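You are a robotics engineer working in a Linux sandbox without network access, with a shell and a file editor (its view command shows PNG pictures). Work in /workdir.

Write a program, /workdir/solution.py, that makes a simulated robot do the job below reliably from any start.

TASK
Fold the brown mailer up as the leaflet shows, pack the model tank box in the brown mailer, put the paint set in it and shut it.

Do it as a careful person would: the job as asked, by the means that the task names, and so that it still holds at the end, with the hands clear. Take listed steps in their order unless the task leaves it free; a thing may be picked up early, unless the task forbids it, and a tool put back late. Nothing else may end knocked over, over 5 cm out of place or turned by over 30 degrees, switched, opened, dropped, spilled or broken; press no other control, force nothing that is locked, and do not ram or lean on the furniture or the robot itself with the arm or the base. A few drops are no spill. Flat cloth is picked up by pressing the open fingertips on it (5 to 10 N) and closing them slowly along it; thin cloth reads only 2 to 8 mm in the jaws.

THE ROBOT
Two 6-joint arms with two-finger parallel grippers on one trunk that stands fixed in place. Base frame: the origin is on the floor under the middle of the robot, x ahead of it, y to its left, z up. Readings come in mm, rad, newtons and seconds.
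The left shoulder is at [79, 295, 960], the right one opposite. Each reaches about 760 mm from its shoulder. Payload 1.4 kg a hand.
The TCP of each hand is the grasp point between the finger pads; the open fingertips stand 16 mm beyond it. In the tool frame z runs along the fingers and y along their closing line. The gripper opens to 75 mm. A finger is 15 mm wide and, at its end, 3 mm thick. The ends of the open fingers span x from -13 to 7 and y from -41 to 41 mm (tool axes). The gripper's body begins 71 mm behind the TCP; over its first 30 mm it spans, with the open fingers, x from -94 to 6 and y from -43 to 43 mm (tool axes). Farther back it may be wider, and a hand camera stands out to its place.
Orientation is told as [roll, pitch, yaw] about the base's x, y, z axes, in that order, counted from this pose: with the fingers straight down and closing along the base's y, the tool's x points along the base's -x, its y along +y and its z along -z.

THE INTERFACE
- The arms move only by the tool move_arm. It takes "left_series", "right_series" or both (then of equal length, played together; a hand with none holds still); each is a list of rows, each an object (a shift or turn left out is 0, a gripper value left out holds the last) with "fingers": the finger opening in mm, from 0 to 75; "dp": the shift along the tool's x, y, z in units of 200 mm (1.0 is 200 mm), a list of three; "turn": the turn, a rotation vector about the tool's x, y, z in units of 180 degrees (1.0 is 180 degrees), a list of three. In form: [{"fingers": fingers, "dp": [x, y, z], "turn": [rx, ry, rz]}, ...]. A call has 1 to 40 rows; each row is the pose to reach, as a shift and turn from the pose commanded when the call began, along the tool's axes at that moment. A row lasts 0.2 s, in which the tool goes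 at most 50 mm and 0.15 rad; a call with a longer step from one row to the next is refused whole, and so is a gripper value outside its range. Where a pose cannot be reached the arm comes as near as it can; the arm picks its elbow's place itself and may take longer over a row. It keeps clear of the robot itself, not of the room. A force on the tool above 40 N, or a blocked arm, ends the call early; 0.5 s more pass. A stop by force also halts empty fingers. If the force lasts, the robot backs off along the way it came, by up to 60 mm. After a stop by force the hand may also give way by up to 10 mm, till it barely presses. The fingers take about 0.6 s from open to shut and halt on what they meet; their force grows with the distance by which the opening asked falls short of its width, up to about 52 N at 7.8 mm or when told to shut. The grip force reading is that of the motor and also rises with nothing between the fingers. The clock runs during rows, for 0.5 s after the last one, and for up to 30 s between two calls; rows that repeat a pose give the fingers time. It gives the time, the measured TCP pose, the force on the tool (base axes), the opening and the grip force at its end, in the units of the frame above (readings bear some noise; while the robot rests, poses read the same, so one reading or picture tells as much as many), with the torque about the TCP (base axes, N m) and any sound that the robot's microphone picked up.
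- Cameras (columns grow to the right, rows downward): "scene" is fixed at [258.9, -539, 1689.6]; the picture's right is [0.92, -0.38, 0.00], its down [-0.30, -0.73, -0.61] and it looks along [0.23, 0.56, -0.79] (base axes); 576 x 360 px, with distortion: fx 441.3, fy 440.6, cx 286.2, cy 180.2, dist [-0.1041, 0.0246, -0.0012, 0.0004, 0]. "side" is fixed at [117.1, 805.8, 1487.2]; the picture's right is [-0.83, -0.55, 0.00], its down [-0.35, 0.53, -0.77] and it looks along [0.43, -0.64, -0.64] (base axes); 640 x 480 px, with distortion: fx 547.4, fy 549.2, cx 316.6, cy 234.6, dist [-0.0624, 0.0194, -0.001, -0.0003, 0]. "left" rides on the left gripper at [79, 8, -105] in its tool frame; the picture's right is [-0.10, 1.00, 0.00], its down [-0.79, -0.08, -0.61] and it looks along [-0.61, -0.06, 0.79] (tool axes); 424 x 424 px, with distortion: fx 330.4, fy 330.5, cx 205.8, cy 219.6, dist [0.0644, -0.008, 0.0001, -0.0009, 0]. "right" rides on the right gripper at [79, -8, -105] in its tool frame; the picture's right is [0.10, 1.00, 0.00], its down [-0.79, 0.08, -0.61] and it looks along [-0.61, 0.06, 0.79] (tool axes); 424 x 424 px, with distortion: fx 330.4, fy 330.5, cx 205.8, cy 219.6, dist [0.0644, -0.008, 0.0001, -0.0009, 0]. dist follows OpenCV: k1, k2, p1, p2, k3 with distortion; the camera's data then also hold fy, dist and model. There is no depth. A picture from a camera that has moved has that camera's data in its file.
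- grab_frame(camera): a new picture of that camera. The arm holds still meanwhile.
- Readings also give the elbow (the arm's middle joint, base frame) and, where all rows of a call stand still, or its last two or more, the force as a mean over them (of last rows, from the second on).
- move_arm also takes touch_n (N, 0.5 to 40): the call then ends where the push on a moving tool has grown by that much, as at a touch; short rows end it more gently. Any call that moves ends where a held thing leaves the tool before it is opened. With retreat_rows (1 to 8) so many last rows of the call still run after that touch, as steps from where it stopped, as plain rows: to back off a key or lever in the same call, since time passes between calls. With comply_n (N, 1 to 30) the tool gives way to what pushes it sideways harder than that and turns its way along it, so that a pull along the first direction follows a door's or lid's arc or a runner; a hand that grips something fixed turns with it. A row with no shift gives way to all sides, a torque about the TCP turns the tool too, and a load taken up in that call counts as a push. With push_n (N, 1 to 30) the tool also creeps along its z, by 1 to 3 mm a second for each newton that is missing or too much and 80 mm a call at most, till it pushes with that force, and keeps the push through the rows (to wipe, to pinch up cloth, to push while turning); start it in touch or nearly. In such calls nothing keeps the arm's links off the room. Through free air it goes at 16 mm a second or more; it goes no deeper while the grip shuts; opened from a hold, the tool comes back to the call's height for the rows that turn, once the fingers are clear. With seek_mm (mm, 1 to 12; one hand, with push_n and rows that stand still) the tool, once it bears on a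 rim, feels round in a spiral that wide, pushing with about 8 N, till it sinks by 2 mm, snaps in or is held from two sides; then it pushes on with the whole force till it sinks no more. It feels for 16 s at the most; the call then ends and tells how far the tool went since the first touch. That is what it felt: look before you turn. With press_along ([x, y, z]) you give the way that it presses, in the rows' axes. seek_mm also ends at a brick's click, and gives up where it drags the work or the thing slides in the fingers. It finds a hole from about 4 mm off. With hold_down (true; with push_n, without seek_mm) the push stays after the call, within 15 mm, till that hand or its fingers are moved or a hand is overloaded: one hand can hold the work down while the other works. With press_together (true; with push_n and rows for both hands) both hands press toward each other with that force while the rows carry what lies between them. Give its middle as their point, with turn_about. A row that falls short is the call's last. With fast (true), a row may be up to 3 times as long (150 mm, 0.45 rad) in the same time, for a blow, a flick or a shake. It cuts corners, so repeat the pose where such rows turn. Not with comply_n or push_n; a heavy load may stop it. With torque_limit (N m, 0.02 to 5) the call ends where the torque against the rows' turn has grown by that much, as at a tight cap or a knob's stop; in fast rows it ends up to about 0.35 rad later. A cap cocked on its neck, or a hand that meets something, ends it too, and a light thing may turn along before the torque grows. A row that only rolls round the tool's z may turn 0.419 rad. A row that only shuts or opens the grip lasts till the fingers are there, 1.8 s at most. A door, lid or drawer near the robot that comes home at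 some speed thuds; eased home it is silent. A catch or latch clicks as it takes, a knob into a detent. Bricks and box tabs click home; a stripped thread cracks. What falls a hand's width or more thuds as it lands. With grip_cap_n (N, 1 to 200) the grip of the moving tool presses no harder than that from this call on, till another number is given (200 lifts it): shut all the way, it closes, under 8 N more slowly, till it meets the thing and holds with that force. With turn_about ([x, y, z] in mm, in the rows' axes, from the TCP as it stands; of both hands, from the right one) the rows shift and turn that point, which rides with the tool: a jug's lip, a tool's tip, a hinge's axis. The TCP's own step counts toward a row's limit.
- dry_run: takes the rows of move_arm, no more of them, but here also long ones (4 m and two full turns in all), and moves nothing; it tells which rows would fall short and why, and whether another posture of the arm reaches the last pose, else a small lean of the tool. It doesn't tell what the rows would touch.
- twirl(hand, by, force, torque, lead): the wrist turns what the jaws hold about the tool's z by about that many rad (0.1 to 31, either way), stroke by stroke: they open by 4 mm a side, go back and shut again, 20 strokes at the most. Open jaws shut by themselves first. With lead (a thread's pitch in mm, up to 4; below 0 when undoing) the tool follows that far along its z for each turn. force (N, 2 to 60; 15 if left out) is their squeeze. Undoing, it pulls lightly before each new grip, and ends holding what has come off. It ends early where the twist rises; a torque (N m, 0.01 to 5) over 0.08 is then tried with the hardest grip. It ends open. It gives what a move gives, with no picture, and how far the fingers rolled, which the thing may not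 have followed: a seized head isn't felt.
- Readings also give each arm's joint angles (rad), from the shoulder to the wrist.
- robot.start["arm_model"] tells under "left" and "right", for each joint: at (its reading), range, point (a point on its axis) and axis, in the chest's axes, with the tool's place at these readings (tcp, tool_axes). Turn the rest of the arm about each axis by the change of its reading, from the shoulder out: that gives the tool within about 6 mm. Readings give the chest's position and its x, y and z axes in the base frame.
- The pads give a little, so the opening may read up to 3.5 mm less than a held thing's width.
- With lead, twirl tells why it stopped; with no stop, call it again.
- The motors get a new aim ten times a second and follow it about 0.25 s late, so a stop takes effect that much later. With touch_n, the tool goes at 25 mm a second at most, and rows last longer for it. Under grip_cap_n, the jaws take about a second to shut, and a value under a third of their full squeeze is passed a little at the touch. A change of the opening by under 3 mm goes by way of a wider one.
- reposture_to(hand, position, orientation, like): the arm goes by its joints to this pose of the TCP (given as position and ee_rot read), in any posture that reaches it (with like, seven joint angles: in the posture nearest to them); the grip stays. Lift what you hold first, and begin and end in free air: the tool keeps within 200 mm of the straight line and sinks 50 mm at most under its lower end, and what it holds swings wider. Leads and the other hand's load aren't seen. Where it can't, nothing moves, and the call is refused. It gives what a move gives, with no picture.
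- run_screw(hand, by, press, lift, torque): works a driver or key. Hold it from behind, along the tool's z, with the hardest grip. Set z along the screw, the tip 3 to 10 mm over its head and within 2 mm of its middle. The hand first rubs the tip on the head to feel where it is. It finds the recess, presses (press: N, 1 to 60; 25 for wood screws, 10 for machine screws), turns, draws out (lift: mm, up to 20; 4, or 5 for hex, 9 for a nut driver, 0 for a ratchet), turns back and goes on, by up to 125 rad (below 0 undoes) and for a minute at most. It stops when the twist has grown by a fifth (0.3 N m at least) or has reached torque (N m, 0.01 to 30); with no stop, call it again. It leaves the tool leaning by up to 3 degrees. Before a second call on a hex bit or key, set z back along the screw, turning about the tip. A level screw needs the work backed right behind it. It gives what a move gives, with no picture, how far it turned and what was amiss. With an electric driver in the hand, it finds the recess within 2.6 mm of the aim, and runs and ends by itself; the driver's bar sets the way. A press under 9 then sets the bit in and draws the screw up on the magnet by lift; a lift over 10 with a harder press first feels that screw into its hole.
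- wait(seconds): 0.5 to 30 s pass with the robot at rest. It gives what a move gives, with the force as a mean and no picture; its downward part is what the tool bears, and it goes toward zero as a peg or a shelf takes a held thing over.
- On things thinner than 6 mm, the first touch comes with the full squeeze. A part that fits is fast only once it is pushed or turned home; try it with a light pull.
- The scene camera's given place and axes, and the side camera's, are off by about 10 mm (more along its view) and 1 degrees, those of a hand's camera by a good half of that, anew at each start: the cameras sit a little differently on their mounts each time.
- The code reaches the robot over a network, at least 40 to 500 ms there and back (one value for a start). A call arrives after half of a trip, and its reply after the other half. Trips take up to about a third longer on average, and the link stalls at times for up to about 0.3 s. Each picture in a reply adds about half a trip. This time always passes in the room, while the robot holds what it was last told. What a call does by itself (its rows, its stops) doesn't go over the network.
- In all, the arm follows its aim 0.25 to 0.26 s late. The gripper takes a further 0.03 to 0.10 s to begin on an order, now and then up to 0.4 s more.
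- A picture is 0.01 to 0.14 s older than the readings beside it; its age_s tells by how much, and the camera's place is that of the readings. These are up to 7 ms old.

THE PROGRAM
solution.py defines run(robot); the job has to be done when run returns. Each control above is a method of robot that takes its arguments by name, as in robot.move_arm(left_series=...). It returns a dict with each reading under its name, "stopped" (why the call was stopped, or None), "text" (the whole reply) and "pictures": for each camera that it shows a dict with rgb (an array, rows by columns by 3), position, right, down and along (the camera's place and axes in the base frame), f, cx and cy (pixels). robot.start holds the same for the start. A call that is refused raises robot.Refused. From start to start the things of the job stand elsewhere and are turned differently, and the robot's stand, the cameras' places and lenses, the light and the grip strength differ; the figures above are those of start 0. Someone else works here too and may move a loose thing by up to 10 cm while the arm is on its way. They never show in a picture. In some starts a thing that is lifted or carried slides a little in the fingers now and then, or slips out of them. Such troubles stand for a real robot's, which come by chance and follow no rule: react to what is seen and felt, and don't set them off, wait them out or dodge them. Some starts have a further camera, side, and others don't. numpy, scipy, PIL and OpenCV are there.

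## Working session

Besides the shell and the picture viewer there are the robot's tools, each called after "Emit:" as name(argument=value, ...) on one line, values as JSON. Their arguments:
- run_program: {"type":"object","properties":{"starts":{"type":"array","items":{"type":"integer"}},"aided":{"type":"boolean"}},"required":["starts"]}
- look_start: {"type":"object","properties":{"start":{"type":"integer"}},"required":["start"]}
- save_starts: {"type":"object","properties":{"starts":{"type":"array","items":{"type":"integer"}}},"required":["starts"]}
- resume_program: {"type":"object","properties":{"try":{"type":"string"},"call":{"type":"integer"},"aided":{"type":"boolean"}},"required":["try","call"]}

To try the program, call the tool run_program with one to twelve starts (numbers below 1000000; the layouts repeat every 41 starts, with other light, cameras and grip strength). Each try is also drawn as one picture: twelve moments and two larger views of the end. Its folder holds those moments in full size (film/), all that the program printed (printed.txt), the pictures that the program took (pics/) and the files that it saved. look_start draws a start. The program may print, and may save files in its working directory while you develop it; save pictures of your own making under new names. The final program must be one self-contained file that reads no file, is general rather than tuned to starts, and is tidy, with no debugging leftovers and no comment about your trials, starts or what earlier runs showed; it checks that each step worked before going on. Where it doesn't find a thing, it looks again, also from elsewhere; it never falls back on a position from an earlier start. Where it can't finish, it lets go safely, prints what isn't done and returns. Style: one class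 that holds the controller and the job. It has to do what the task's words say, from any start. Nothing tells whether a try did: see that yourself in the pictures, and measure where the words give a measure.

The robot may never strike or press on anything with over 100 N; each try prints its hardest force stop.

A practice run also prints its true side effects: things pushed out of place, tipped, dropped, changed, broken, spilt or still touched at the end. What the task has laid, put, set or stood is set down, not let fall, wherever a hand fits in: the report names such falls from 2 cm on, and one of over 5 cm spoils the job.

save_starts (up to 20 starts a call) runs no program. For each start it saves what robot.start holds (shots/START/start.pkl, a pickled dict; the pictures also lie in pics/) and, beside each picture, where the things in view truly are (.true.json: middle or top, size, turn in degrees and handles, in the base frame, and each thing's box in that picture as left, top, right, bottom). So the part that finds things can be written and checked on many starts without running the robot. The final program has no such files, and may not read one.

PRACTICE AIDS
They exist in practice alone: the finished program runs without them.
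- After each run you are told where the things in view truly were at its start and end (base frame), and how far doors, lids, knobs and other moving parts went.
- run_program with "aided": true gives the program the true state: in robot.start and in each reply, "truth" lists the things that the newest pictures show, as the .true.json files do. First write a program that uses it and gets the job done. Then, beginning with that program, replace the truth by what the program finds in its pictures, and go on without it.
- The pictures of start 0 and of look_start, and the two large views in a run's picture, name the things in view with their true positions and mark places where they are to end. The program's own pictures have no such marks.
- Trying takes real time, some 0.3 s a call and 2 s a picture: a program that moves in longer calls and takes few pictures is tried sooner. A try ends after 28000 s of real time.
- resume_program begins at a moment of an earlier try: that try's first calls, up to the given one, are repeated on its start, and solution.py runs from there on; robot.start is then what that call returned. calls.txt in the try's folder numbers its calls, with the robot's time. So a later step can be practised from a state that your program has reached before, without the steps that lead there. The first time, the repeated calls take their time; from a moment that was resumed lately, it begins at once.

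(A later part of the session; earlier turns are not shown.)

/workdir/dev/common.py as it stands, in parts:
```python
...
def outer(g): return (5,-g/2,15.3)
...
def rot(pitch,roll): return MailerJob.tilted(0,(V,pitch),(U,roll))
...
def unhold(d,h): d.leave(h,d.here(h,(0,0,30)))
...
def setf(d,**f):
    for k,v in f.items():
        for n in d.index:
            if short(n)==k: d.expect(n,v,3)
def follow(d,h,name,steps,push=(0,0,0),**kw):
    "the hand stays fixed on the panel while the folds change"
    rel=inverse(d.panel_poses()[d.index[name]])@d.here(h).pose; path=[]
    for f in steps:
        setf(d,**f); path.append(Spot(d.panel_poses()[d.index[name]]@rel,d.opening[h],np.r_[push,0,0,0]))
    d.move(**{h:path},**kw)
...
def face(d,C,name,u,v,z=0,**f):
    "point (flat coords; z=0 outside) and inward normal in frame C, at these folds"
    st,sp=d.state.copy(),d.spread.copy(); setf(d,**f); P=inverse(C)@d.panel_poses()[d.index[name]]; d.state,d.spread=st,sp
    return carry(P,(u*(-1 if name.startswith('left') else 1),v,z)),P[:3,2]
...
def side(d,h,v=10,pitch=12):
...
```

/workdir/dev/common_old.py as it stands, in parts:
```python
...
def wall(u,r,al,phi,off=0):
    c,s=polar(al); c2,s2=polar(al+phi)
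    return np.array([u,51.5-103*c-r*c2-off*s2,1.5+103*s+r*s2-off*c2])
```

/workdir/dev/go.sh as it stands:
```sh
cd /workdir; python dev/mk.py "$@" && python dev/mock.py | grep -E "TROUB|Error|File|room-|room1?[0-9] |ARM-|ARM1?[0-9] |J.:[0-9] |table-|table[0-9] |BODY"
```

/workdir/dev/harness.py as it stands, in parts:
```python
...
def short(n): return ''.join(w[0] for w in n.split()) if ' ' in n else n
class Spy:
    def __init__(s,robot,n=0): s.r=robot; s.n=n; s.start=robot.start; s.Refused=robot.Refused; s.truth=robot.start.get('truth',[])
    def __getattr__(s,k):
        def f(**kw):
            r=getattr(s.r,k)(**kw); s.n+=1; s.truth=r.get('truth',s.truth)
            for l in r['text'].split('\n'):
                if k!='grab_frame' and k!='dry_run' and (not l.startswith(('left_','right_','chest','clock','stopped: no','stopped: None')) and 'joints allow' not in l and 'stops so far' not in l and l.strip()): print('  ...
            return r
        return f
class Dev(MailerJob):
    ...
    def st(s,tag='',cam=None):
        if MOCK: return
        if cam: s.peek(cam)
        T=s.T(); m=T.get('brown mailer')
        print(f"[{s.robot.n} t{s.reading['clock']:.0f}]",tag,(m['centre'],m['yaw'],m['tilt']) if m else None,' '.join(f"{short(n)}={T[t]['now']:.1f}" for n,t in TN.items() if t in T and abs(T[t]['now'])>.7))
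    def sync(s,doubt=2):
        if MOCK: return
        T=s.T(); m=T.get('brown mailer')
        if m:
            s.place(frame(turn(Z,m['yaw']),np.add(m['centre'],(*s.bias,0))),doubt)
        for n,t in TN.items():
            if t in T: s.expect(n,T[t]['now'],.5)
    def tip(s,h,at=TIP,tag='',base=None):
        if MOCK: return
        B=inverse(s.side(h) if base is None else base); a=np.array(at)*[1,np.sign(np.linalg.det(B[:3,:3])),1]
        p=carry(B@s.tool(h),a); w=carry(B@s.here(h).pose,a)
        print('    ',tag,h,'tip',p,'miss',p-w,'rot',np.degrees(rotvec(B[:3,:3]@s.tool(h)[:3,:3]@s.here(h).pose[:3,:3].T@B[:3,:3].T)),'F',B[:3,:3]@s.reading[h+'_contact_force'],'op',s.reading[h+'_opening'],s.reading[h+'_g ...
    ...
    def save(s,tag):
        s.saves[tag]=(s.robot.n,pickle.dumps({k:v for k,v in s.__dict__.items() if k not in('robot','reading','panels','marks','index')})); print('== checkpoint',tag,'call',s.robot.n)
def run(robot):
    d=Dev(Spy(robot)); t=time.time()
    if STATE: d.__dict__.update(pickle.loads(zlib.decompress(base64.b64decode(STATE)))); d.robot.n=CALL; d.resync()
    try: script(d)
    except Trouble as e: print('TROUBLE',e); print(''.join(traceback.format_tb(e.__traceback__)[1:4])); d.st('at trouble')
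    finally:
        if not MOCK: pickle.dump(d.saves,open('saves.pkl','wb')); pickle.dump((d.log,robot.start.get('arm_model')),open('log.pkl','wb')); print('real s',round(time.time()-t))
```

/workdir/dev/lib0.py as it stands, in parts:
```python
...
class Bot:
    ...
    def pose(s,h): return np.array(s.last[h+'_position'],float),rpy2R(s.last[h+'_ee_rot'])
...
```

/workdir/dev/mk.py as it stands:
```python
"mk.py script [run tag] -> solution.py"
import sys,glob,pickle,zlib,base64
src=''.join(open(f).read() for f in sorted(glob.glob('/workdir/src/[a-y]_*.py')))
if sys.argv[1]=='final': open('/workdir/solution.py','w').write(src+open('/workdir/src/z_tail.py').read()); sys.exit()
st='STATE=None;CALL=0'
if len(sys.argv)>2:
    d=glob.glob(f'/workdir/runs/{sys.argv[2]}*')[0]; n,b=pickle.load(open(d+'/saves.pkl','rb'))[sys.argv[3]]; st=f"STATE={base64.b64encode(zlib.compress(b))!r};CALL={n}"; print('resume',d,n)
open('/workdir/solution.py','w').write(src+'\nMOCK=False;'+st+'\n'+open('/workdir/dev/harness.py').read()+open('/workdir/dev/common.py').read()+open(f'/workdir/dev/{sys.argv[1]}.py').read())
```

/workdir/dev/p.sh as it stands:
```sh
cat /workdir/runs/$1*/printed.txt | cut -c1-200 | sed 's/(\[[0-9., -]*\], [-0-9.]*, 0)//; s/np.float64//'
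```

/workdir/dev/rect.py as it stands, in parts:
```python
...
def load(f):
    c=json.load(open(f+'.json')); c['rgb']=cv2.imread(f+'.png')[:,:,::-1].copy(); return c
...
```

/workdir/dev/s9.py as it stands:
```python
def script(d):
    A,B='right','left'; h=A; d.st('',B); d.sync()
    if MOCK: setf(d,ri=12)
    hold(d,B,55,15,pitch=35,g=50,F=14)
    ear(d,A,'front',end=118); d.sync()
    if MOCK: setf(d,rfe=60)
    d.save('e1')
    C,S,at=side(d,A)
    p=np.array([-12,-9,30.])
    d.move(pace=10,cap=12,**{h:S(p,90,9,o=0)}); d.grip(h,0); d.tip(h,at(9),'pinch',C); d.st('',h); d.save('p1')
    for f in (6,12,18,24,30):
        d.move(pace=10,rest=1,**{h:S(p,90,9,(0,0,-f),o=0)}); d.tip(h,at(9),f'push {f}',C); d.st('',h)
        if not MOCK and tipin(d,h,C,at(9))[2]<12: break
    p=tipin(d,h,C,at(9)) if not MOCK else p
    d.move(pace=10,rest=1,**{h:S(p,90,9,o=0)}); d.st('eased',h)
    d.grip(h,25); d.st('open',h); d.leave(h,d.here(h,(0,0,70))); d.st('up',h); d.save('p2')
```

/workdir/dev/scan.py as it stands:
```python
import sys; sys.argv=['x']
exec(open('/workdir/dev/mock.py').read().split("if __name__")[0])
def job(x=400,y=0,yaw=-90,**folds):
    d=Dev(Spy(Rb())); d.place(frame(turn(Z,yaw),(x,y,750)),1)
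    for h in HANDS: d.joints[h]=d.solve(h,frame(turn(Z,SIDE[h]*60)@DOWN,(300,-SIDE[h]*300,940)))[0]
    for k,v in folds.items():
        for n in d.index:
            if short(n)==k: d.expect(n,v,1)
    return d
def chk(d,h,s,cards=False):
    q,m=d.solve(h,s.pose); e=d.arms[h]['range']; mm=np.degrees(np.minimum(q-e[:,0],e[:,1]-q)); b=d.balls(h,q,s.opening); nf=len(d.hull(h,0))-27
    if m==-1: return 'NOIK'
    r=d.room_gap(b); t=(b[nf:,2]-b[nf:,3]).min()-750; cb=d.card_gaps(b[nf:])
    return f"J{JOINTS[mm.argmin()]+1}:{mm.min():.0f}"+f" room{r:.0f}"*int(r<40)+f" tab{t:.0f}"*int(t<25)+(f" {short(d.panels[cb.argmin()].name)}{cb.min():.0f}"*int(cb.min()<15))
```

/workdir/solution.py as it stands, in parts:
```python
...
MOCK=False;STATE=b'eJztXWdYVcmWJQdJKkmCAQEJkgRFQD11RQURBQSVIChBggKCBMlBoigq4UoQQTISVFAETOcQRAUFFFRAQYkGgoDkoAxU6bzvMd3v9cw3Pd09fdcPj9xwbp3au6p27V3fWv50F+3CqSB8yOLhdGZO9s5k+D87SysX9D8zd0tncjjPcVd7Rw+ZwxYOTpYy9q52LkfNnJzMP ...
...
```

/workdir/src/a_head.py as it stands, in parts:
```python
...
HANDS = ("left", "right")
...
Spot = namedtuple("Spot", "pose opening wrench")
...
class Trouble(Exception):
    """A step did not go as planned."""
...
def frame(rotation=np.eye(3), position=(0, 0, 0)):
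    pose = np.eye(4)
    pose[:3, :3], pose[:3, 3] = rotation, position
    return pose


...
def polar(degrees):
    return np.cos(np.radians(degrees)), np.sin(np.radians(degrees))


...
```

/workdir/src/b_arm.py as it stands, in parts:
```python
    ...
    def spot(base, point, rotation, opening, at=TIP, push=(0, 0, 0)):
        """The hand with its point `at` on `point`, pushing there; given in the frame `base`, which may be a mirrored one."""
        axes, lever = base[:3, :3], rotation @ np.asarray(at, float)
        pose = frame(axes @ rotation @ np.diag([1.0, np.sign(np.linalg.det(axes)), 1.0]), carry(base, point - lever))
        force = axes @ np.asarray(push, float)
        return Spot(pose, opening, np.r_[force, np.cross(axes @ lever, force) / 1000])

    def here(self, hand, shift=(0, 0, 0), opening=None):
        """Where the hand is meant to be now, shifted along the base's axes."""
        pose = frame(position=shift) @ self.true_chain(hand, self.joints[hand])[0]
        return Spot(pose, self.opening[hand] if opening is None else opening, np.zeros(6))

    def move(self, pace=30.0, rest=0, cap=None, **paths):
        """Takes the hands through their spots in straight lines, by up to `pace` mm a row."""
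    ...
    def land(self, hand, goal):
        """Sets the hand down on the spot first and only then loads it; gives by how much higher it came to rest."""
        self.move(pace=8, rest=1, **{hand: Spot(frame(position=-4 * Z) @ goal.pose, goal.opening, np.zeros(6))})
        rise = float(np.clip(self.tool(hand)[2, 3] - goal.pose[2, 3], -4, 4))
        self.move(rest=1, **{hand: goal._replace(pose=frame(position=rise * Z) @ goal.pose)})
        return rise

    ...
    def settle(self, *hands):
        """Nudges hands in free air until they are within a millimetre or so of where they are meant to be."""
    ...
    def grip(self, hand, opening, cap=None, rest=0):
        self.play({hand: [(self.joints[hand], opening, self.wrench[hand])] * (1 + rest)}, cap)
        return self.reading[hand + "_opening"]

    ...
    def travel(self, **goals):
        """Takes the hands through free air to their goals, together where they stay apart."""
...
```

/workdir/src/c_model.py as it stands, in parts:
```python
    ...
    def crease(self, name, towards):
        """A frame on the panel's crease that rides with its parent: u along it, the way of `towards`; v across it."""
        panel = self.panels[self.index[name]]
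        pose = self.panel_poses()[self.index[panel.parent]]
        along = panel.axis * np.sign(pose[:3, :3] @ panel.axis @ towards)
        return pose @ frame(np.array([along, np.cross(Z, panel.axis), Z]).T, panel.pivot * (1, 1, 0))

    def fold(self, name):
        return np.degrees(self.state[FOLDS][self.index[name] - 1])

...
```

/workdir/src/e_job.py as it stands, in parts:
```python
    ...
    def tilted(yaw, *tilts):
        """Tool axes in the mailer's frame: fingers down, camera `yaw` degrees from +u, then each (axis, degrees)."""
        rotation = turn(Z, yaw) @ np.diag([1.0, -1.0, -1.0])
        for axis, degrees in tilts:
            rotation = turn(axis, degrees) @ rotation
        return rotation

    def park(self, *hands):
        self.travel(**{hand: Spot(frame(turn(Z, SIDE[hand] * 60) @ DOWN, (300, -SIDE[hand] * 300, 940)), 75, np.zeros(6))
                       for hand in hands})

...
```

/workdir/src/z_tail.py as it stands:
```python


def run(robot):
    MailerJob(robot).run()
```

View /tmp/m.png

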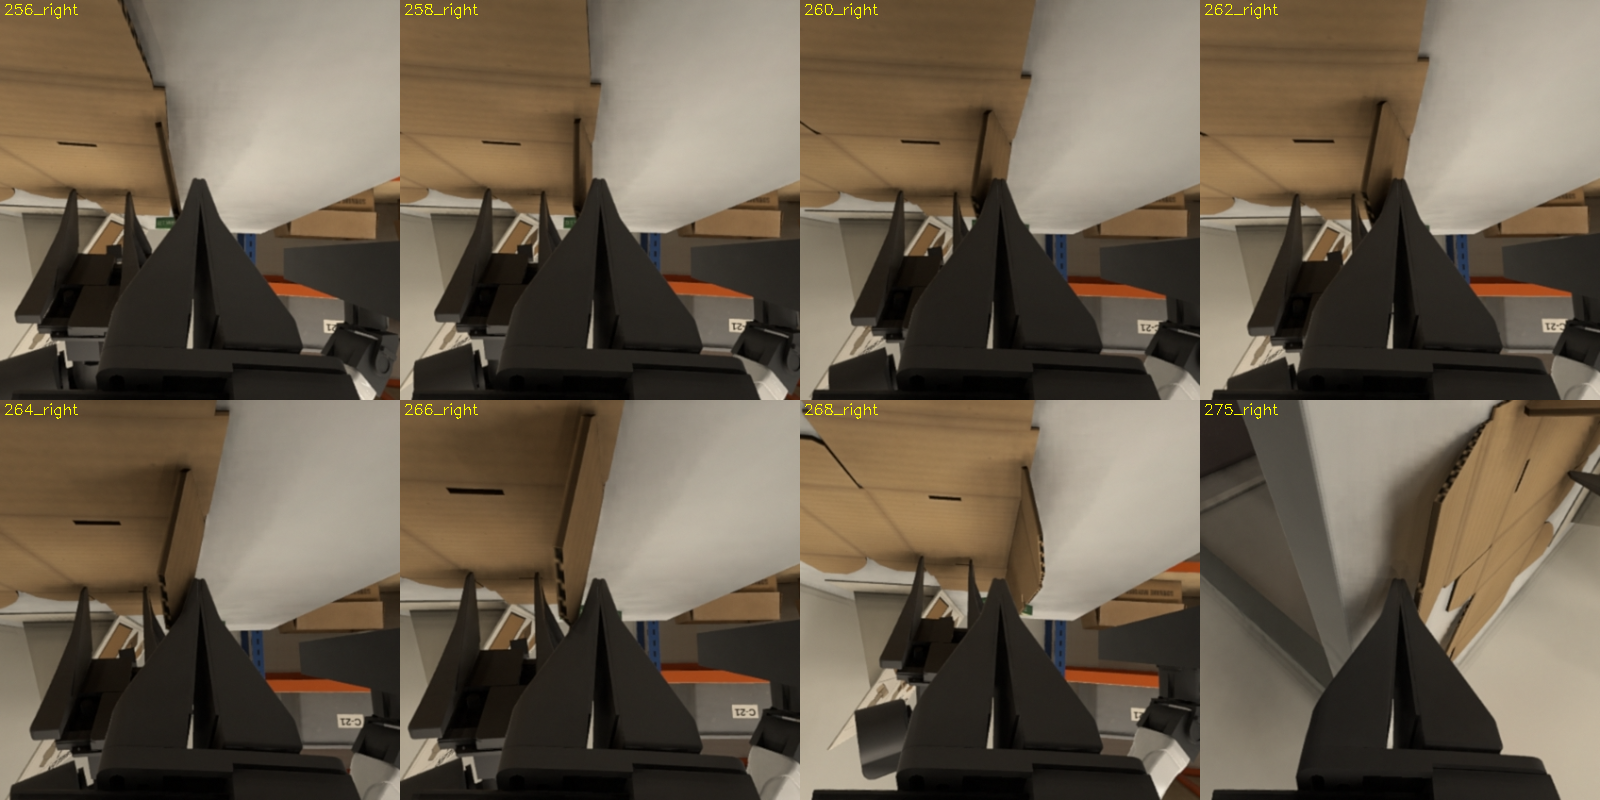

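View /workdir/runs/043_start6/film.png

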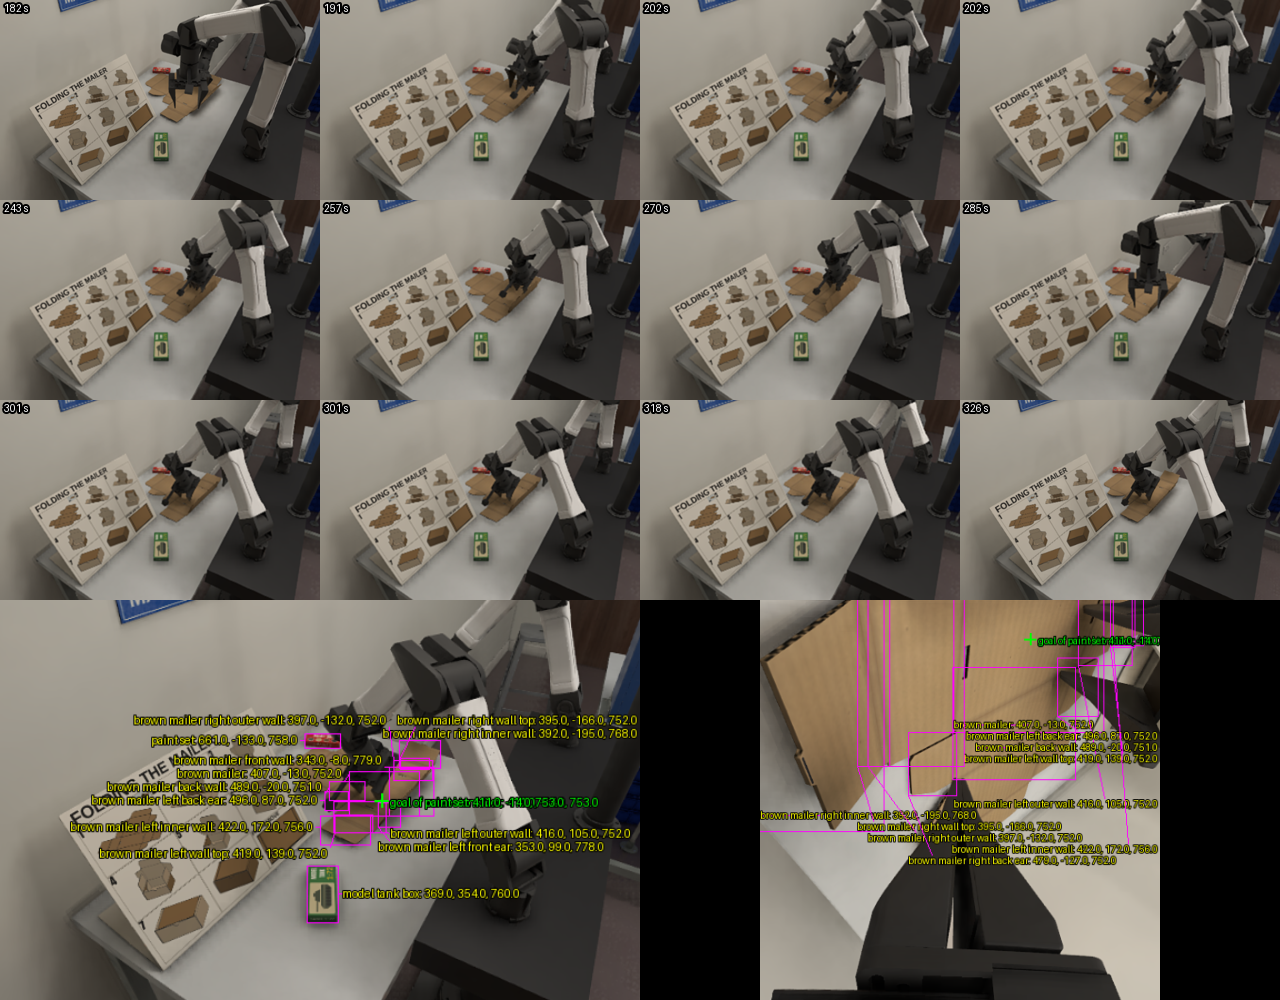

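```bash
cd /workdir
python - <<'E'
s=open('dev/harness.py').read()
s=s.replace("s.truth=r.get('truth',s.truth)\n","s.truth=r.get('truth',s.truth); READ.append((s.n,k,{a:b for a,b in r.items() if a not in('pictures','truth','text')}))\n")
s=s.replace("class Spy:","READ=[]\nclass Spy:")
s=s.replace("pickle.dump(d.saves,open('saves.pkl','wb'));","pickle.dump(d.saves,open('saves.pkl','wb')); pickle.dump(READ,open('read.pkl','wb'));")
open('dev/harness.py','w').write(s)
s=open('dev/common.py').read()
s+='''
def hold(d,h,u,v,pitch=25,lean=0,g=50,F=10,yaw=0):
    B=d.side(h); R=d.tilted(yaw,(V,pitch),(U,lean)); at=(5,0,15.3)
    d.travel(**{h:d.spot(B,(u,v,25),R,g,at)}); z=3+d.land(h,d.spot(B,(u,v,3),R,g,at,push=(0,0,-F))); d.tip(h,at,'hold')
def ear(d,h,which,end=116,lean=0,a=21,e=41):
    B=d.side(h); name=f'{h} {which} ear'; k=short(name); w=-1 if which=='front' else 1; w0=d.fold(which)
    R=d.tilted(0,(V,45),(U,lean)); at=(3,0,15); es=[0,15,35,55,75,95,end]
    P=[face(d,B,name,85+e,w*(51.5+a),-3,**{k:x,which:w0+10*min(1,x/20)*polar(x)[0]}) for x in es]
    p0=P[0][0]+[0,w*18,0]
    d.travel(**{h:d.spot(B,p0+[15,0,40],R,0,at)}); d.move(pace=12,**{h:d.spot(B,p0,R,0,at)}); d.settle(h)
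    for x,(p,n) in zip(es,P):
        d.move(pace=10,**{h:d.spot(B,p,R,0,at,1.4*min(1,x/20)*n)})
        if x in(35,75,end): d.tip(h,at,f'ear {x}'); d.st('',h)
    d.move(pace=12,**{h:[d.spot(B,P[4][0],R,0,at),d.spot(B,P[3][0]+[25,0,0],R,0,at),d.spot(B,P[3][0]+[45,0,30],R,0,at)]}); d.st('free',h)
'''
open('dev/common.py','w').write(s)
E
sed -i 's/g=50,F=14/g=50,F=9/' dev/s9.py
cat > dev/rd.py <<'E'
import sys,glob,pickle,numpy as np
R=pickle.load(open(glob.glob(f'/workdir/runs/{sys.argv[1]}*')[0]+'/read.pkl','rb')); h=sys.argv[2]
print(' '.join(f"{n}:{r[h+'_contact_force'][2]:.0f}/{r[h+'_grip_force']:.1f}" for n,k,r in R if h+'_contact_force' in r))
E
sh dev/go.sh s9 040 f3
```

```text
resume /workdir/runs/040_start6 203
```

Emit:
resume_program(try="040_start6", call=203, aided=true)

```text
start 6: the program ran to its end; ended at 347 s after 62 calls; force stops 0; side effects: mailer is still touched; mailer right inner is still touched; picture: runs/044_start6/film.png
truly, at the start (base frame, mm): brown mailer middle [359.0, -21.0, 751.0], turned -83.0 degrees; model tank box middle [369.0, 354.0, 760.0], turned -59.0 degrees; brown mailer inside top [363.0, -20.0, 753.0], turned -83.0 degrees; paint set middle [631.0, -86.0, 758.0], turned -169.0 degrees; brown mailer left wall top middle [342.0, 131.0, 751.0], turned to -0.0 degrees (shut 90.0, open 0.0); brown mailer right front ear middle [292.0, -137.0, 751.0], turned to -0.0 degrees (shut 90.0, open 0.0); brown mailer left inner wall middle [338.0, 164.0, 751.0], turned to -0.0 degrees (shut 90.0, open 0.0); brown mailer left outer wall middle [346.0, 97.0, 751.0], turned to 0.0 degrees (shut 90.0, open 0.0); brown mailer right outer wall middle [373.0, -139.0, 751.0], turned to 0.0 degrees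 (shut 90.0, open 0.0); brown mailer left front ear middle [267.0, 77.0, 751.0], turned to -0.0 degrees (shut 90.0, open 0.0); brown mailer front wall middle [278.0, -30.0, 751.0], turned to 0.0 degrees (shut 90.0, open 0.0); brown mailer right wall top middle [377.0, -173.0, 751.0], turned to -0.0 degrees (shut 90.0, open 0.0); brown mailer right inner wall middle [381.0, -206.0, 751.0], turned to -0.0 degrees (shut 90.0, open 0.0); brown mailer left back ear middle [427.0, 95.0, 751.0], turned to 0.0 degrees (shut 90.0, open 0.0); brown mailer right back ear middle [452.0, -119.0, 751.0], turned to 0.0 degrees (shut 90.0, open 0.0); brown mailer back wall middle [441.0, -12.0, 751.0], turned to -0.0 degrees (shut 90.0, open 0.0)
truly, at the end (base frame, mm): brown mailer middle [403.0, -14.0, 751.0], turned -97.0 degrees; model tank box middle [369.0, 354.0, 760.0], turned -59.0 degrees; brown mailer inside top [407.0, -15.0, 753.0], turned -97.0 degrees; paint set middle [661.0, -132.0, 758.0], turned -156.0 degrees; brown mailer right inner wall middle [392.0, -107.0, 818.0], turned to 72.5 degrees (shut 90.0, open 0.0); brown mailer right wall top middle [389.0, -135.0, 806.0], turned to 34.1 degrees (shut 90.0, open 0.0); brown mailer left outer wall middle [417.0, 104.0, 752.0], turned to 0.1 degrees (shut 90.0, open 0.0); brown mailer right outer wall middle [391.0, -119.0, 777.0], turned to 56.9 degrees (shut 90.0, open 0.0); brown mailer right front ear middle [349.0, -100.0, 787.0], turned to 72.0 degrees (shut 90.0, open 0.0); brown mailer left back ear middle [496.0, 83.0, 752.0], turned to 0.3 degrees (shut 90.0, open 0.0); brown mailer back wall middle [485.0, -24.0, 752.0], turned to 0.0 degrees (shut 90.0, open 0.0); brown mailer left front ear middle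 [353.0, 100.0, 778.0], turned to 0.1 degrees (shut 90.0, open 0.0); brown mailer left wall top middle [421.0, 138.0, 752.0], turned to 0.4 degrees (shut 90.0, open 0.0); brown mailer front wall middle [340.0, -7.0, 779.0], turned to 65.3 degrees (shut 90.0, open 0.0); brown mailer right back ear middle [471.0, -130.0, 752.0], turned to 0.3 degrees (shut 90.0, open 0.0); brown mailer left inner wall middle [425.0, 170.0, 755.0], turned to 5.5 degrees (shut 90.0, open 0.0)
truly, parts that move: brown mailer left wall top turns from 90 (shut) to 0 (open) degrees: -0 at the start, -0 to 0.5 on the way, 0.4 at the end; brown mailer right front ear turns from 90 (shut) to 0 (open) degrees: -0 at the start, -0.9 to 124.6 on the way, 72 at the end; brown mailer left inner wall turns from 90 (shut) to 0 (open) degrees: -0 at the start, -0 to 5.5 on the way, 5.5 at the end; brown mailer left outer wall turns from 90 (shut) to 0 (open) degrees: 0 at the start, 0 to 0.1 on the way, 0.1 at the end; brown mailer right outer wall turns from 90 (shut) to 0 (open) degrees: 0 at the start, 0 to 97.4 on the way, 56.9 at the end; brown mailer left front ear turns from 90 (shut) to 0 (open) degrees: -0 at the start, -0 to 0.1 on the way, 0.1 at the end; brown mailer front wall turns from 90 (shut) to 0 (open) degrees: 0 at the start, 0 to 92.2 on the way, 65.3 at the end; brown mailer right wall top turns from 90 (shut) to 0 (open) degrees: -0 at the start, -0.7 to 66.6 on the way, 34.1 at the end
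0.1 -43.4  83.4] miss [-0.2 -1.   3.9] rot [0.  0.6 0.3] F [-4.5 -3.5  2.4] op 70.4 0.1
[240 t327]  ([404.0, -14.0, 751.0], -96.0, 0) front=65.3 li=5.4 rfe=107.3 ro=97.4 rt=21.8 ri=39.4
     (88, 55, 45) right tip [ -9.2 -47.6  66.4] miss [ 0.8 -2.5  4.2] rot [-0.5  0.1  0.3] F [-0.4  0.5  3.3] op 70.4 0.2
[242 t328]  ([404.0, -14.0, 751.0], -96.0, 0) front=64.8 li=5.4 rfe=104.0 ro=96.1 rt=38.1 ri=51.6
     (88, 65, 60) right tip [-11.8 -45.5  46.6] miss [-1.8 -3.1  4.3] rot [-0.7  0.4 -0.1] F [-0.1  0.6  1.3] op 48.3 0.0
[244 t330]  ([404.0, -14.0, 751.0], -96.0, 0) front=64.9 li=5.4 rfe=96.7 ro=91.8 rt=63.1 ri=55.6
     (90, 75, 72) right tip [-12.2 -33.   33.1] miss [-2.2 -0.8  5.7] rot [-0.3  0.8  0.3] F [-1.5 -1.9  2.3] op 31.4 1.2
[246 t331]  ([404.0, -14.0, 751.0], -96.0, 0) front=64.8 li=5.4 rfe=90.8 ro=89.0 rt=66.6 ri=80.2
     (90, 85, 82) right tip [-12.2 -20.7  26.4] miss [-2.2 -2.5  6.7] rot [-0.6  0.6  0.5] F [0.8 0.8 5.5] op 20.6 4.5
[248 t333]  ([404.0, -14.0, 751.0], -96.0, 0) front=64.8 li=5.4 rfe=89.3 ro=89.0 rt=64.2 ri=100.5
     pinch right tip [-12.5 -13.3  27.4] miss [-0.5 -4.3 -2.6] rot [-0.6  0.3  0.1] F [-2.1 -1.8 -2. ] op 15.1 7.1
[251 t335]  ([404.0, -14.0, 752.0], -96.0, 0) front=64.9 li=5.4 rfe=89.1 ro=89.4 rt=59.8 ri=110.5
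== checkpoint p1 call 251
     push 6 right tip [-12.4 -12.3  26.7] miss [-0.4 -3.3 -3.3] rot [-0.5  0.1  0.3] F [ 1.  -1.   1.8] op 13.5 8.0
[253 t336]  ([404.0, -14.0, 751.0], -97.0, 0) front=65.0 li=5.4 rfe=89.2 ro=89.6 rt=58.8 ri=113.4
     push 12 right tip [-12.2 -11.9  25.9] miss [-0.2 -2.9 -4.1] rot [-0.4  0.   0.3] F [-1.3 -2.6  9.7] op 13.5 8.0
[255 t338]  ([404.0, -14.0, 751.0], -97.0, 0) front=65.1 li=5.4 rfe=89.3 ro=89.6 rt=58.7 ri=113.5
     push 18 right tip [-11.6 -11.5  23.7] miss [ 0.4 -2.5 -6.3] rot [-0.4  0.   0.3] F [-0.  -1.3 13.6] op 13.4 7.2
[257 t339]  ([404.0, -14.0, 751.0], -97.0, 0) front=65.2 li=5.4 rfe=89.3 ro=89.6 rt=59.1 ri=114.0
     push 24 right tip [-9.  -7.8  6.7] miss [  3.    1.2 -23.3] rot [ 0.4 -0.7  0.5] F [ 0.8 -1.2 12.8] op 9.4 12.2
[259 t341]  ([404.0, -14.0, 751.0], -97.0, 0) front=65.3 li=5.5 rfe=89.7 ro=90.3 rt=55.7 ri=123.5
[261 t343] eased ([404.0, -14.0, 751.0], -97.0, 0) front=65.3 li=5.5 rfe=89.7 ro=90.3 rt=56.9 ri=122.5
[263 t344] open ([404.0, -14.0, 751.0], -97.0, 0) front=65.3 li=5.5 rfe=89.5 ro=90.0 rt=47.3 ri=118.6
[265 t346] up ([403.0, -14.0, 751.0], -97.0, 0) front=65.3 li=5.5 rfe=72.1 ro=56.9 rt=34.1 ri=72.5
== checkpoint p2 call 265
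real s 129
```

```bash
cd /workdir; sh dev/p.sh 044 | head -36; python dev/rd.py 044 left
```

```text
resync left [ 0.5 -1.2  0.6]
resync right [ 1.4  1.  -1.7]
[206 t287]   front=75.4 li=5.4 rfe=-0.9 ri=12.2
     hold left tip [55.  13.5  3.2] miss [ 0.  -1.5 -1.5] rot [-0.   0.1  0.2] F [-1.3  1.3  5.4] op 50.6 0.1
     ear 35 right tip [123.  -36.8  22.1] miss [ 1.8 -2.7 -2.5] rot [-0.8 -0.5  0.2] F [ 0.2 -5.9 -0.1] op 0.0 10.8
[217 t304]   front=92.2 li=5.4 rfe=25.7 ri=12.2
     ear 75 right tip [ 99.7 -19.2  29.2] miss [-0.2 -1.  -0.9] rot [-0.6 -0.1  0.1] F [ 3.  -1.3  1.4] op 0.0 11.5
[220 t306]   front=79.8 li=5.4 rfe=78.2 ri=12.2
     ear 118 right tip [ 69.6 -26.5  31.6] miss [-0.1 -4.3 -2.4] rot [-0.8 -0.1  0.1] F [ 2.8 -1.2  2.9] op 0.0 11.0
[223 t308]   front=71.9 li=5.4 rfe=124.6 ri=12.2
[225 t311] free  front=72.0 li=5.4 rfe=63.5 ri=12.2
== checkpoint e1 call 225
     before right tip [-10.5 136.6   7.3] miss [-0.5 -0.3 -0.2] rot [ 0.  -0.2 -0.2] F [ 1.7 -0.9  0.4] op 0.0 11.2
     under right tip [ -9.  116.6   6.7] miss [ 1.   1.7 -0.8] rot [ 0.1 -0.1 -0.5] F [-1.3  2.5 -2.2] op 0.0 11.4
[230 t319] under  front=72.0 li=5.4 rfe=63.5 rt=1.2 ri=15.0
     (15, 6, (17.5)) right tip [ -8.7 102.   39.2] miss [ 1.3  0.9 -0.7] rot [ 0.1 -0.2 -0.2] F [-0.4  2.2 -0.5] op 0.0 11.4
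[232 t320]   front=72.0 li=5.4 rfe=63.5 ro=8.4 rt=7.1 ri=25.7
     (40, 11, (22.5)) right tip [-7.8 65.  85.7] miss [ 2.2  0.6 -0.1] rot [-0.  -0.3 -0.1] F [ 0.6  2.1 -3.4] op 0.0 11.4
[234 t322]   front=72.0 li=5.4 rfe=63.5 ro=36.3 rt=9.4 ri=28.2
     (65, 16, (27.5)) right tip [ -9.   18.3 102.4] miss [ 1.   3.3 -1.3] rot [ 0.7  0.2 -0.3] F [3.2 3.2 0.4] op 0.0 11.2
[236 t324]   front=66.0 li=5.4 rfe=77.0 ro=64.9 rt=9.1 ri=28.1
     (86, 22, (33.5)) right tip [ -9.2 -25.3  96. ] miss [ 0.8  4.5 -0.1] rot [ 0.9 -0.3 -0.1] F [3.7 4.9 0.6] op 0.0 11.2
[238 t326]   front=65.9 li=5.4 rfe=95.3 ro=92.4 rt=8.8 ri=26.4
     (88, 40, 38) right tip [-10.1 -43.4  83.4] miss [-0.2 -1.   3.9] rot [0.  0.6 0.3] F [-4.5 -3.5  2.4] op 70.4 0.1
[240 t327]   front=65.3 li=5.4 rfe=107.3 ro=97.4 rt=21.8 ri=39.4
     (88, 55, 45) right tip [ -9.2 -47.6  66.4] miss [ 0.8 -2.5  4.2] rot [-0.5  0.1  0.3] F [-0.4  0.5  3.3] op 70.4 0.2
[242 t328]   front=64.8 li=5.4 rfe=104.0 ro=96.1 rt=38.1 ri=51.6
     (88, 65, 60) right tip [-11.8 -45.5  46.6] miss [-1.8 -3.1  4.3] rot [-0.7  0.4 -0.1] F [-0.1  0.6  1.3] op 48.3 0.0
[244 t330]   front=64.9 li=5.4 rfe=96.7 ro=91.8 rt=63.1 ri=55.6
     (90, 75, 72) right tip [-12.2 -33.   33.1] miss [-2.2 -0.8  5.7] rot [-0.3  0.8  0.3] F [-1.5 -1.9  2.3] op 31.4 1.2
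[246 t331]   front=64.8 li=5.4 rfe=90.8 ro=89.0 rt=66.6 ri=80.2
     (90, 85, 82) right tip [-12.2 -20.7  26.4] miss [-2.2 -2.5  6.7] rot [-0.6  0.6  0.5] F [0.8 0.8 5.5] op 20.6 4.5
[248 t333]   front=64.8 li=5.4 rfe=89.3 ro=89.0 rt=64.2 ri=100.5
     pinch right tip [-12.5 -13.3  27.4] miss [-0.5 -4.3 -2.6] rot [-0.6  0.3  0.1] F [-2.1 -1.8 -2. ] op 15.1 7.1
[251 t335]   front=64.9 li=5.4 rfe=89.1 ro=89.4 rt=59.8 ri=110.5
== checkpoint p1 call 251
204:1/0.1 205:1/0.1 207:0/0.1 208:4/0.1 209:5/0.1 210:7/0.1 211:7/0.1 212:7/0.0 213:6/0.1 214:7/0.0 215:6/0.0 216:7/0.1 218:7/0.1 219:8/0.1 221:6/0.0 222:7/0.1 224:8/0.1 226:7/0.0 227:7/0.1 228:7/0.0 229:8/0.0 231:8/0.0 233:7/0.0 235:8/0.0 237:7/0.0 239:7/0.0 241:7/0.0 243:6/0.1 245:7/0.1 247:6/0.1 249:9/0.1 250:7/0.0 252:6/0.1 254:7/0.0 256:6/0.1 258:6/0.1 260:8/0.2 262:6/0.2 264:6/0.2
```

```bash
cd /workdir
cat > /tmp/a.py <<'E'
exec(open('/workdir/dev/scan.py').read())
d=job(); print(np.degrees(d.arms['right']['range']),np.degrees(d.arms['left']['range']))
for x,y in ((400,0),(400,100),(400,-120),(440,0)):
  d=job(x,y,front=75,back=75,rfe=68,rbe=68,lfe=68,lbe=68)
  for h in HANDS:
    print(x,y,h,[chk(d,h,d.spot(d.side(h),(80,0,60),d.tilted(180,(V,p),(U,l)),75)) for p,l in((45,0),(50,0),(55,0),(50,10))])
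E
python /tmp/a.py; cat dev/fing.py | head -30
```

```text
[[-148.  173.]
 [ -88.  118.]
 [   2.  175.]
 [ -88.   88.]
 [   2.  178.]
 [-118.  118.]] [[-148.  173.]
 [ -88.  118.]
 [   2.  175.]
 [ -88.   88.]
 [   2.  178.]
 [-118.  118.]]
400 0 left ['J7:14', 'J7:14', 'J7:15', 'J7:15']
400 0 right ['J7:14', 'J7:15', 'J7:15', 'J7:15']
400 100 left ['J7:37', 'J6:39', 'J6:34', 'J6:37']
400 100 right ['J7:-6', 'J7:-7', 'J7:-9', 'J7:-5']
400 -120 left ['J7:-9', 'J7:-10', 'J7:-12', 'J7:-8']
400 -120 right ['J7:42', 'J6:39', 'J6:35', 'J6:37']
440 0 left ['J7:15', 'J7:16', 'J7:16', 'J7:16']
440 0 right ['J7:15', 'J7:16', 'J7:16', 'J7:16']
from flat import *
np.set_printoptions(precision=1,suppress=True,linewidth=200)
R0=np.diag([-1.,1,-1]); inv=np.linalg.inv
MT={(6,'left'):[-.68,-.61,.12,-1.47,-1.17,-1.14],(6,'right'):[.3,-.07,.58,-2.6,-.7,-.83],(2,'left'):[.44,.26,.83,-2.7,1.8,2],(2,'right'):[.19,0,-.21,1.4,.5,-15.1],(20,'left'):[.31,-.14,.35,-5.84,6,3.5],(20,'right'):[.17,.14,-.36,2.86,4,-1.1]}
def ray(c,px):
    K=np.array([[c['f'],0,c['cx']],[0,c['fy'],c['cy']],[0,0,1]]); u=cv2.undistortPoints(np.array(px,float).reshape(-1,1,2),K,c['dist']).reshape(-1,2); return np.c_[u,np.ones(len(u))]
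for st in(6,2,20):
    log,_,_=pickle.load(open(f'../runs/019_start{st}/cal.pkl','rb'))
    for h in('left','right'):
        D=[l for l in log if l['h']==h]; l=D[0]; c=l['pic']; T=np.eye(4); T[:3,:3]=Rot.from_euler('xyz',l['last'][h+'_ee_rot']).as_matrix()@R0; T[:3,3]=l['last'][h+'_position']
        m=np.array(MT[st,h]); M=inv(T)@camT(c)@X(np.r_[np.radians(m[:3]),m[3:]]); A={}
        for k,g in enumerate((75,0,40)):
            I=np.percentile([x['pic']['rgb'].max(2) for x in D[k::3]],70,axis=0); I=cv2.resize(I,None,fx=4,fy=4,interpolation=cv2.INTER_CUBIC)
            th=(np.median(I[1500:,:200])*0+np.percentile(I[900:1200],8)+np.median(I[300:600]))/2; dark=I<th; dark[:560]=0
            for sg in((-1,1) if g else (0,)):
                cx=proj(c,ap(inv(M),np.array([0,0,16.])))[0]*4; d=dark.copy()
                if sg: d[:,:int(cx)] &= sg<0; d[:,int(cx):] &= sg>0
                y=np.nonzero(d.any(1))[0][0]; x=np.nonzero(d[y:y+8])[1].mean(); r=M[:3,:3]@ray(c,[[(x-1.5)/4,(y-2)/4]])[0]; A[g,sg]=r
                if g==75 and h=='left' and st==6:
                    px=[[((np.nonzero(d[v])[0][0 if sg>0 else -1])-1.5)/4,(v-1.5)/4] for v in range(y+4,y+620,24)]; r=ray(c,px)@M[:3,:3].T; print('pad',(M[:3,3]+r*((sg*37.5-M[1,3])/r[:,1])[:,None])[:,[0,2]].T)
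        B=[];b=[]
        for (g,sg),r in A.items():
            P_=np.eye(3)-np.outer(r,r)/(r@r); B.append(P_@np.diag([1,sg,1.])); b.append(P_@(M[:3,3]-[0,sg*g/2,0]))
        x,res,*_=np.linalg.lstsq(np.vstack(B),np.concatenate(b),rcond=None); print(st,h,'apex',x,np.sqrt(res/10),M[:3,3])
```

```bash
cd /workdir; sh dev/p.sh 036 | head -50
```

```text
[90 t125]   lt=1.1 li=5.1 rt=-0.8 ri=12.1
     hold left tip [ 41.  -13.7   2.7] miss [ 0.9 -3.6 -2.2] rot [-0.5 -0.4  0.1] F [-1.1  1.4 10.2] op 49.5 0.1
[-12.   52.1  11.5]
     before right tip [-12.2  59.5   5.4] miss [-0.3 -0.5  0.4] rot [ 0.   0.  -0.2] F [4.6 0.1 1.7] op 45.1 0.0
      right tip [-10.4  46.    3.5] miss [ 1.6  0.  -1.5] rot [-0.1 -0.6 -0. ] F [-4.5  0.6 -2.5] op 45.1 0.0
[97 t137]   lt=1.0 li=5.1 rw=10.9
      right tip [-8.7 43.1  6.8] miss [ 3.3 -0.9 -5.2] rot [-0.  -0.9  0.2] F [-3.8  0.2 -2. ] op 45.1 0.1
[99 t138]   lt=1.0 li=5.1 rw=10.9
      right tip [-9.6 38.9  9.8] miss [ 2.4  3.9 -6.2] rot [ 0.7 -1.  -0.7] F [-4.9  1.8 -2.5] op 45.1 0.4
[101 t139]   lt=1.0 li=5.1 rw=15.7
      right tip [-11.2  32.7  11.3] miss [ 0.8  8.7 -6.7] rot [ 1.2 -0.5 -1.2] F [-4.3  1.8 -1.6] op 45.1 0.6
[103 t140]   lt=1.0 li=5.1 rw=22.0
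      right tip [-10.1  32.7  15. ] miss [ 1.9  8.7 -9. ] rot [ 1.2 -0.8 -1.2] F [ 2.5  1.8 -0.2] op 45.1 0.9
[105 t142]   back=1.7 lt=1.0 li=5.1 rw=23.1
     firm right tip [-12.6  25.3  24.3] miss [-0.6  1.3  0.3] rot [0.4 0.2 0.1] F [ 5.3 -0.5  1.2] op 2.2 52.4
[108 t144] f  lid=-1.0 lt=1.0 li=5.1 rw=40.1
== checkpoint w2 call 108
[110 t147] up  back=29.7 lid=8.3 lt=1.0 li=5.1 rw=41.5
      right tip [106.7 131.3  91.8] miss [ 4.4  0.5 -8.1] rot [-1.2 -0.8 -1.9] F [-0.7  4.1 -3.8] op 2.2 51.4
[112 t148] 42 -10  back=29.6 lid=1.1 lt=1.0 li=5.1 rw=41.7
      right tip [107.4 138.9  86.7] miss [ 5.   1.6 -9.7] rot [-0.7 -1.1 -2. ] F [-1.   0.6 -4.4] op 2.2 51.9
[114 t149] 48 -20 ([384.0, -16.0, 752.0], -87.0, 1) back=30.4 lid=-3.2 lt=1.0 li=5.1 rw=41.6
      right tip [108.2 140.3  87.1] miss [  5.9   3.8 -10.8] rot [-0.1 -1.6 -2.3] F [-1.9  2.9 -6.1] op 2.2 51.8
[116 t150] 58 -32 ([382.0, -17.0, 755.0], -88.0, 2) back=31.8 lid=-5.7 lfe=2.1 lo=2.3 lt=1.0 li=5.1 rw=40.3
      right tip [110.5 136.4  91.4] miss [  8.2   6.6 -11.3] rot [ 0.3 -2.1 -2.7] F [ 0.1  5.1 -3.4] op 2.2 51.8
[118 t151] 70 -45 ([380.0, -19.0, 757.0], -89.0, 3) back=33.6 lid=-7.1 lfe=3.2 lo=3.5 lt=1.0 li=5.1 rw=39.9
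      right tip [111.8 129.9  97.7] miss [ 9.5 10.7 -9.8] rot [ 1.2 -2.8 -3.1] F [-1.1  6.3 -5.9] op 2.2 51.9
[120 t153] 90 -60 ([377.0, -20.0, 757.0], -92.0, 4) back=41.1 lid=-7.8 lfe=3.6 lo=3.9 lt=1.0 li=5.1 rw=39.6
      right tip [116.  111.1 110.5] miss [13.7 17.2 -4.6] rot [ 2.4 -3.4 -4.4] F [ 0.6  7.  -5.4] op 2.2 52.0
[122 t154] 105 -70 ([374.0, -21.0, 757.0], -93.0, 4) back=47.0 lid=-7.2 lfe=3.5 lo=3.8 lt=1.0 li=5.1 rw=38.9
      right tip [118.4  93.3 116.7] miss [16.1 19.9  0.2] rot [ 3.3 -3.3 -5.2] F [ 0.1  6.3 -2.2] op 2.2 52.3
[124 t156] 120 -80 ([371.0, -20.0, 756.0], -95.0, 3) back=52.0 lid=-5.9 lfe=3.0 lbe=-0.8 lo=3.5 lt=1.0 li=5.1 rw=37.9
      right tip [120.2  77.7 121.3] miss [17.9 24.   7.8] rot [ 4.2 -2.7 -5.8] F [0.6 4.9 0.6] op 2.2 51.5
[127 t159] free  back=41.8 lid=3.2 lfe=1.3 lbe=-0.8 lo=0.9 lt=1.0 li=5.1 rw=40.6
real s 101
```

```bash
cd /workdir; cat >> dev/common.py <<'E'
def wing_lift(d,A,end=72,pitch=15):
    name=A+' wing'; k=short(name)
    C=d.crease(name,-X); a=-12; g=45; R=rot(pitch,-50)
    S=lambda v,z,g=g,o=None,f=0:d.spot(C,(a,v,z),R,g if o is None else o,outer(g),(0,-f,0))
    d.travel(**{A:S(63,28)}); d.move(pace=10,**{A:S(60,5)}); d.settle(A); d.tip(A,outer(g),'before',C)
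    d.move(pace=6,**{A:[S(44,5),S(40,10,f=.5),S(30,16,f=1),S(26,22,f=1)]}); d.tip(A,outer(g),'',C); d.st('',A)
    d.move(pace=8,cap=200,**{A:[S(24,24,20),S(24,24,3,0)]}); g=d.grip(A,0); d.tip(A,outer(3),'firm',C); d.st('f',A)
    if g<0.5: raise Trouble('empty')
    setf(d,**{k:40})
    for bs in ((10,20,30,40),(50,60,end)):
        follow(d,A,name,[{'back':b,'lid':min(b/3,12),k:40-b/4} for b in bs],pace=15); d.st('up','side'); d.tip(A)
    follow(d,A,name,[{'back':b,'lid':l,k:40-end/4} for b,l in ((end-15,6),(.55*end,0))],pace=15); d.st('down','side')
    d.grip(A,30); d.move(**{A:Spot(d.here(A).pose@frame(position=(0,0,-45)),30,np.zeros(6))}); d.st('free','side')
def rod(d,A,end=133,s=50):
    B=d.side(A); R=d.tilted(-90,(V,62)); at=(0,0,0); b0=d.fold('back')
    bs=np.linspace(b0,end,8); P=[face(d,B,'lid',77,112.4+s,-8,back=b,lid=min(15,(b-b0)/2)) for b in bs]
    p0=P[0][0]-14*P[0][1]
    d.travel(**{A:d.spot(B,p0+[85,0,30],R,0,at)}); d.move(pace=15,**{A:[d.spot(B,p0+[40,0,5],R,0,at),d.spot(B,p0,R,0,at)]}); d.st('behind',A)
    for k,(p,n) in enumerate(P):
        d.move(pace=15,**{A:d.spot(B,p,R,0,at,1.2*min(1,k/2)*n)})
        if k%2: d.tip(A,at,f'rod {bs[k]:.0f}'); d.st('',A)
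    Q=[face(d,B,'lid',77,112.4+s,-8,back=b,lid=l)[0] for b,l in ((115,10),(95,5),(75,0),(62,0))]
    d.move(pace=15,**{A:[d.spot(B,p,R,0,at) for p in Q]+[d.spot(B,Q[-1]+[80,10,30],R,0,at)]}); d.st('free','side')
E
cat > dev/s10.py <<'E'
def script(d):
    A,B='right','left'; d.st('',B); d.sync()
    if MOCK: setf(d,ri=12,rw=11,front=75)
    hold(d,B,50,0,pitch=30,g=60,F=12)
    wing_lift(d,A); d.sync(); d.save('b1')
    unhold(d,B); d.st('',B); d.sync(); hold(d,B,143,0,pitch=45,g=75,F=11); d.save('b2')
    rod(d,A); d.sync(); d.park(A); unhold(d,B); d.park(B); d.st('','side'); d.sync(); d.save('b3')
E
python dev/mk.py s10 040 f3; python dev/mock.py
```

```text
resume /workdir/runs/040_start6 203
hold:815 l n9 J5:27    fing  
land:204 l n5 J7:58    fing base:-1 
land:206 l n3 J7:58    fing base:-1 
wing_lift:830 r n13 J5:24    fing  
wing_lift:830 r n3 J6:41    fing  
wing_lift:831 r n9 J6:42    fing rw:-3 
wing_lift:832 r n4 J6:43    fing  
wing_lift:832 r n1 J6:43    fing  
follow:736 r n8 J5:14   bodytable18 fing rw:-4 | BODY ri:7
TROUBLE the right hand cannot reach [ 487. -140.  864.]
  File "solution.py", line 853, in script
    wing_lift(d,A); d.sync(); d.save('b1')
    ~~~~~~~~~^^^^^
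  File "solution.py", line 836, in wing_lift
    follow(d,A,name,[{'back':b,'lid':min(b/3,12),k:40-b/4} for b in bs],pace=15); d.st('up','side'); d.tip(A)
    ~~~~~~^^^^^^^^^^^^^^^^^^^^^^^^^^^^^^^^^^^^^^^^^^^^^^^^^^^^^^^^^^^^^^^^^^^^^^
  File "solution.py", line 736, in follow
    d.move(**{h:path},**kw)
    ~~~~~~^^^^^^^^^^^^^^^^^
```

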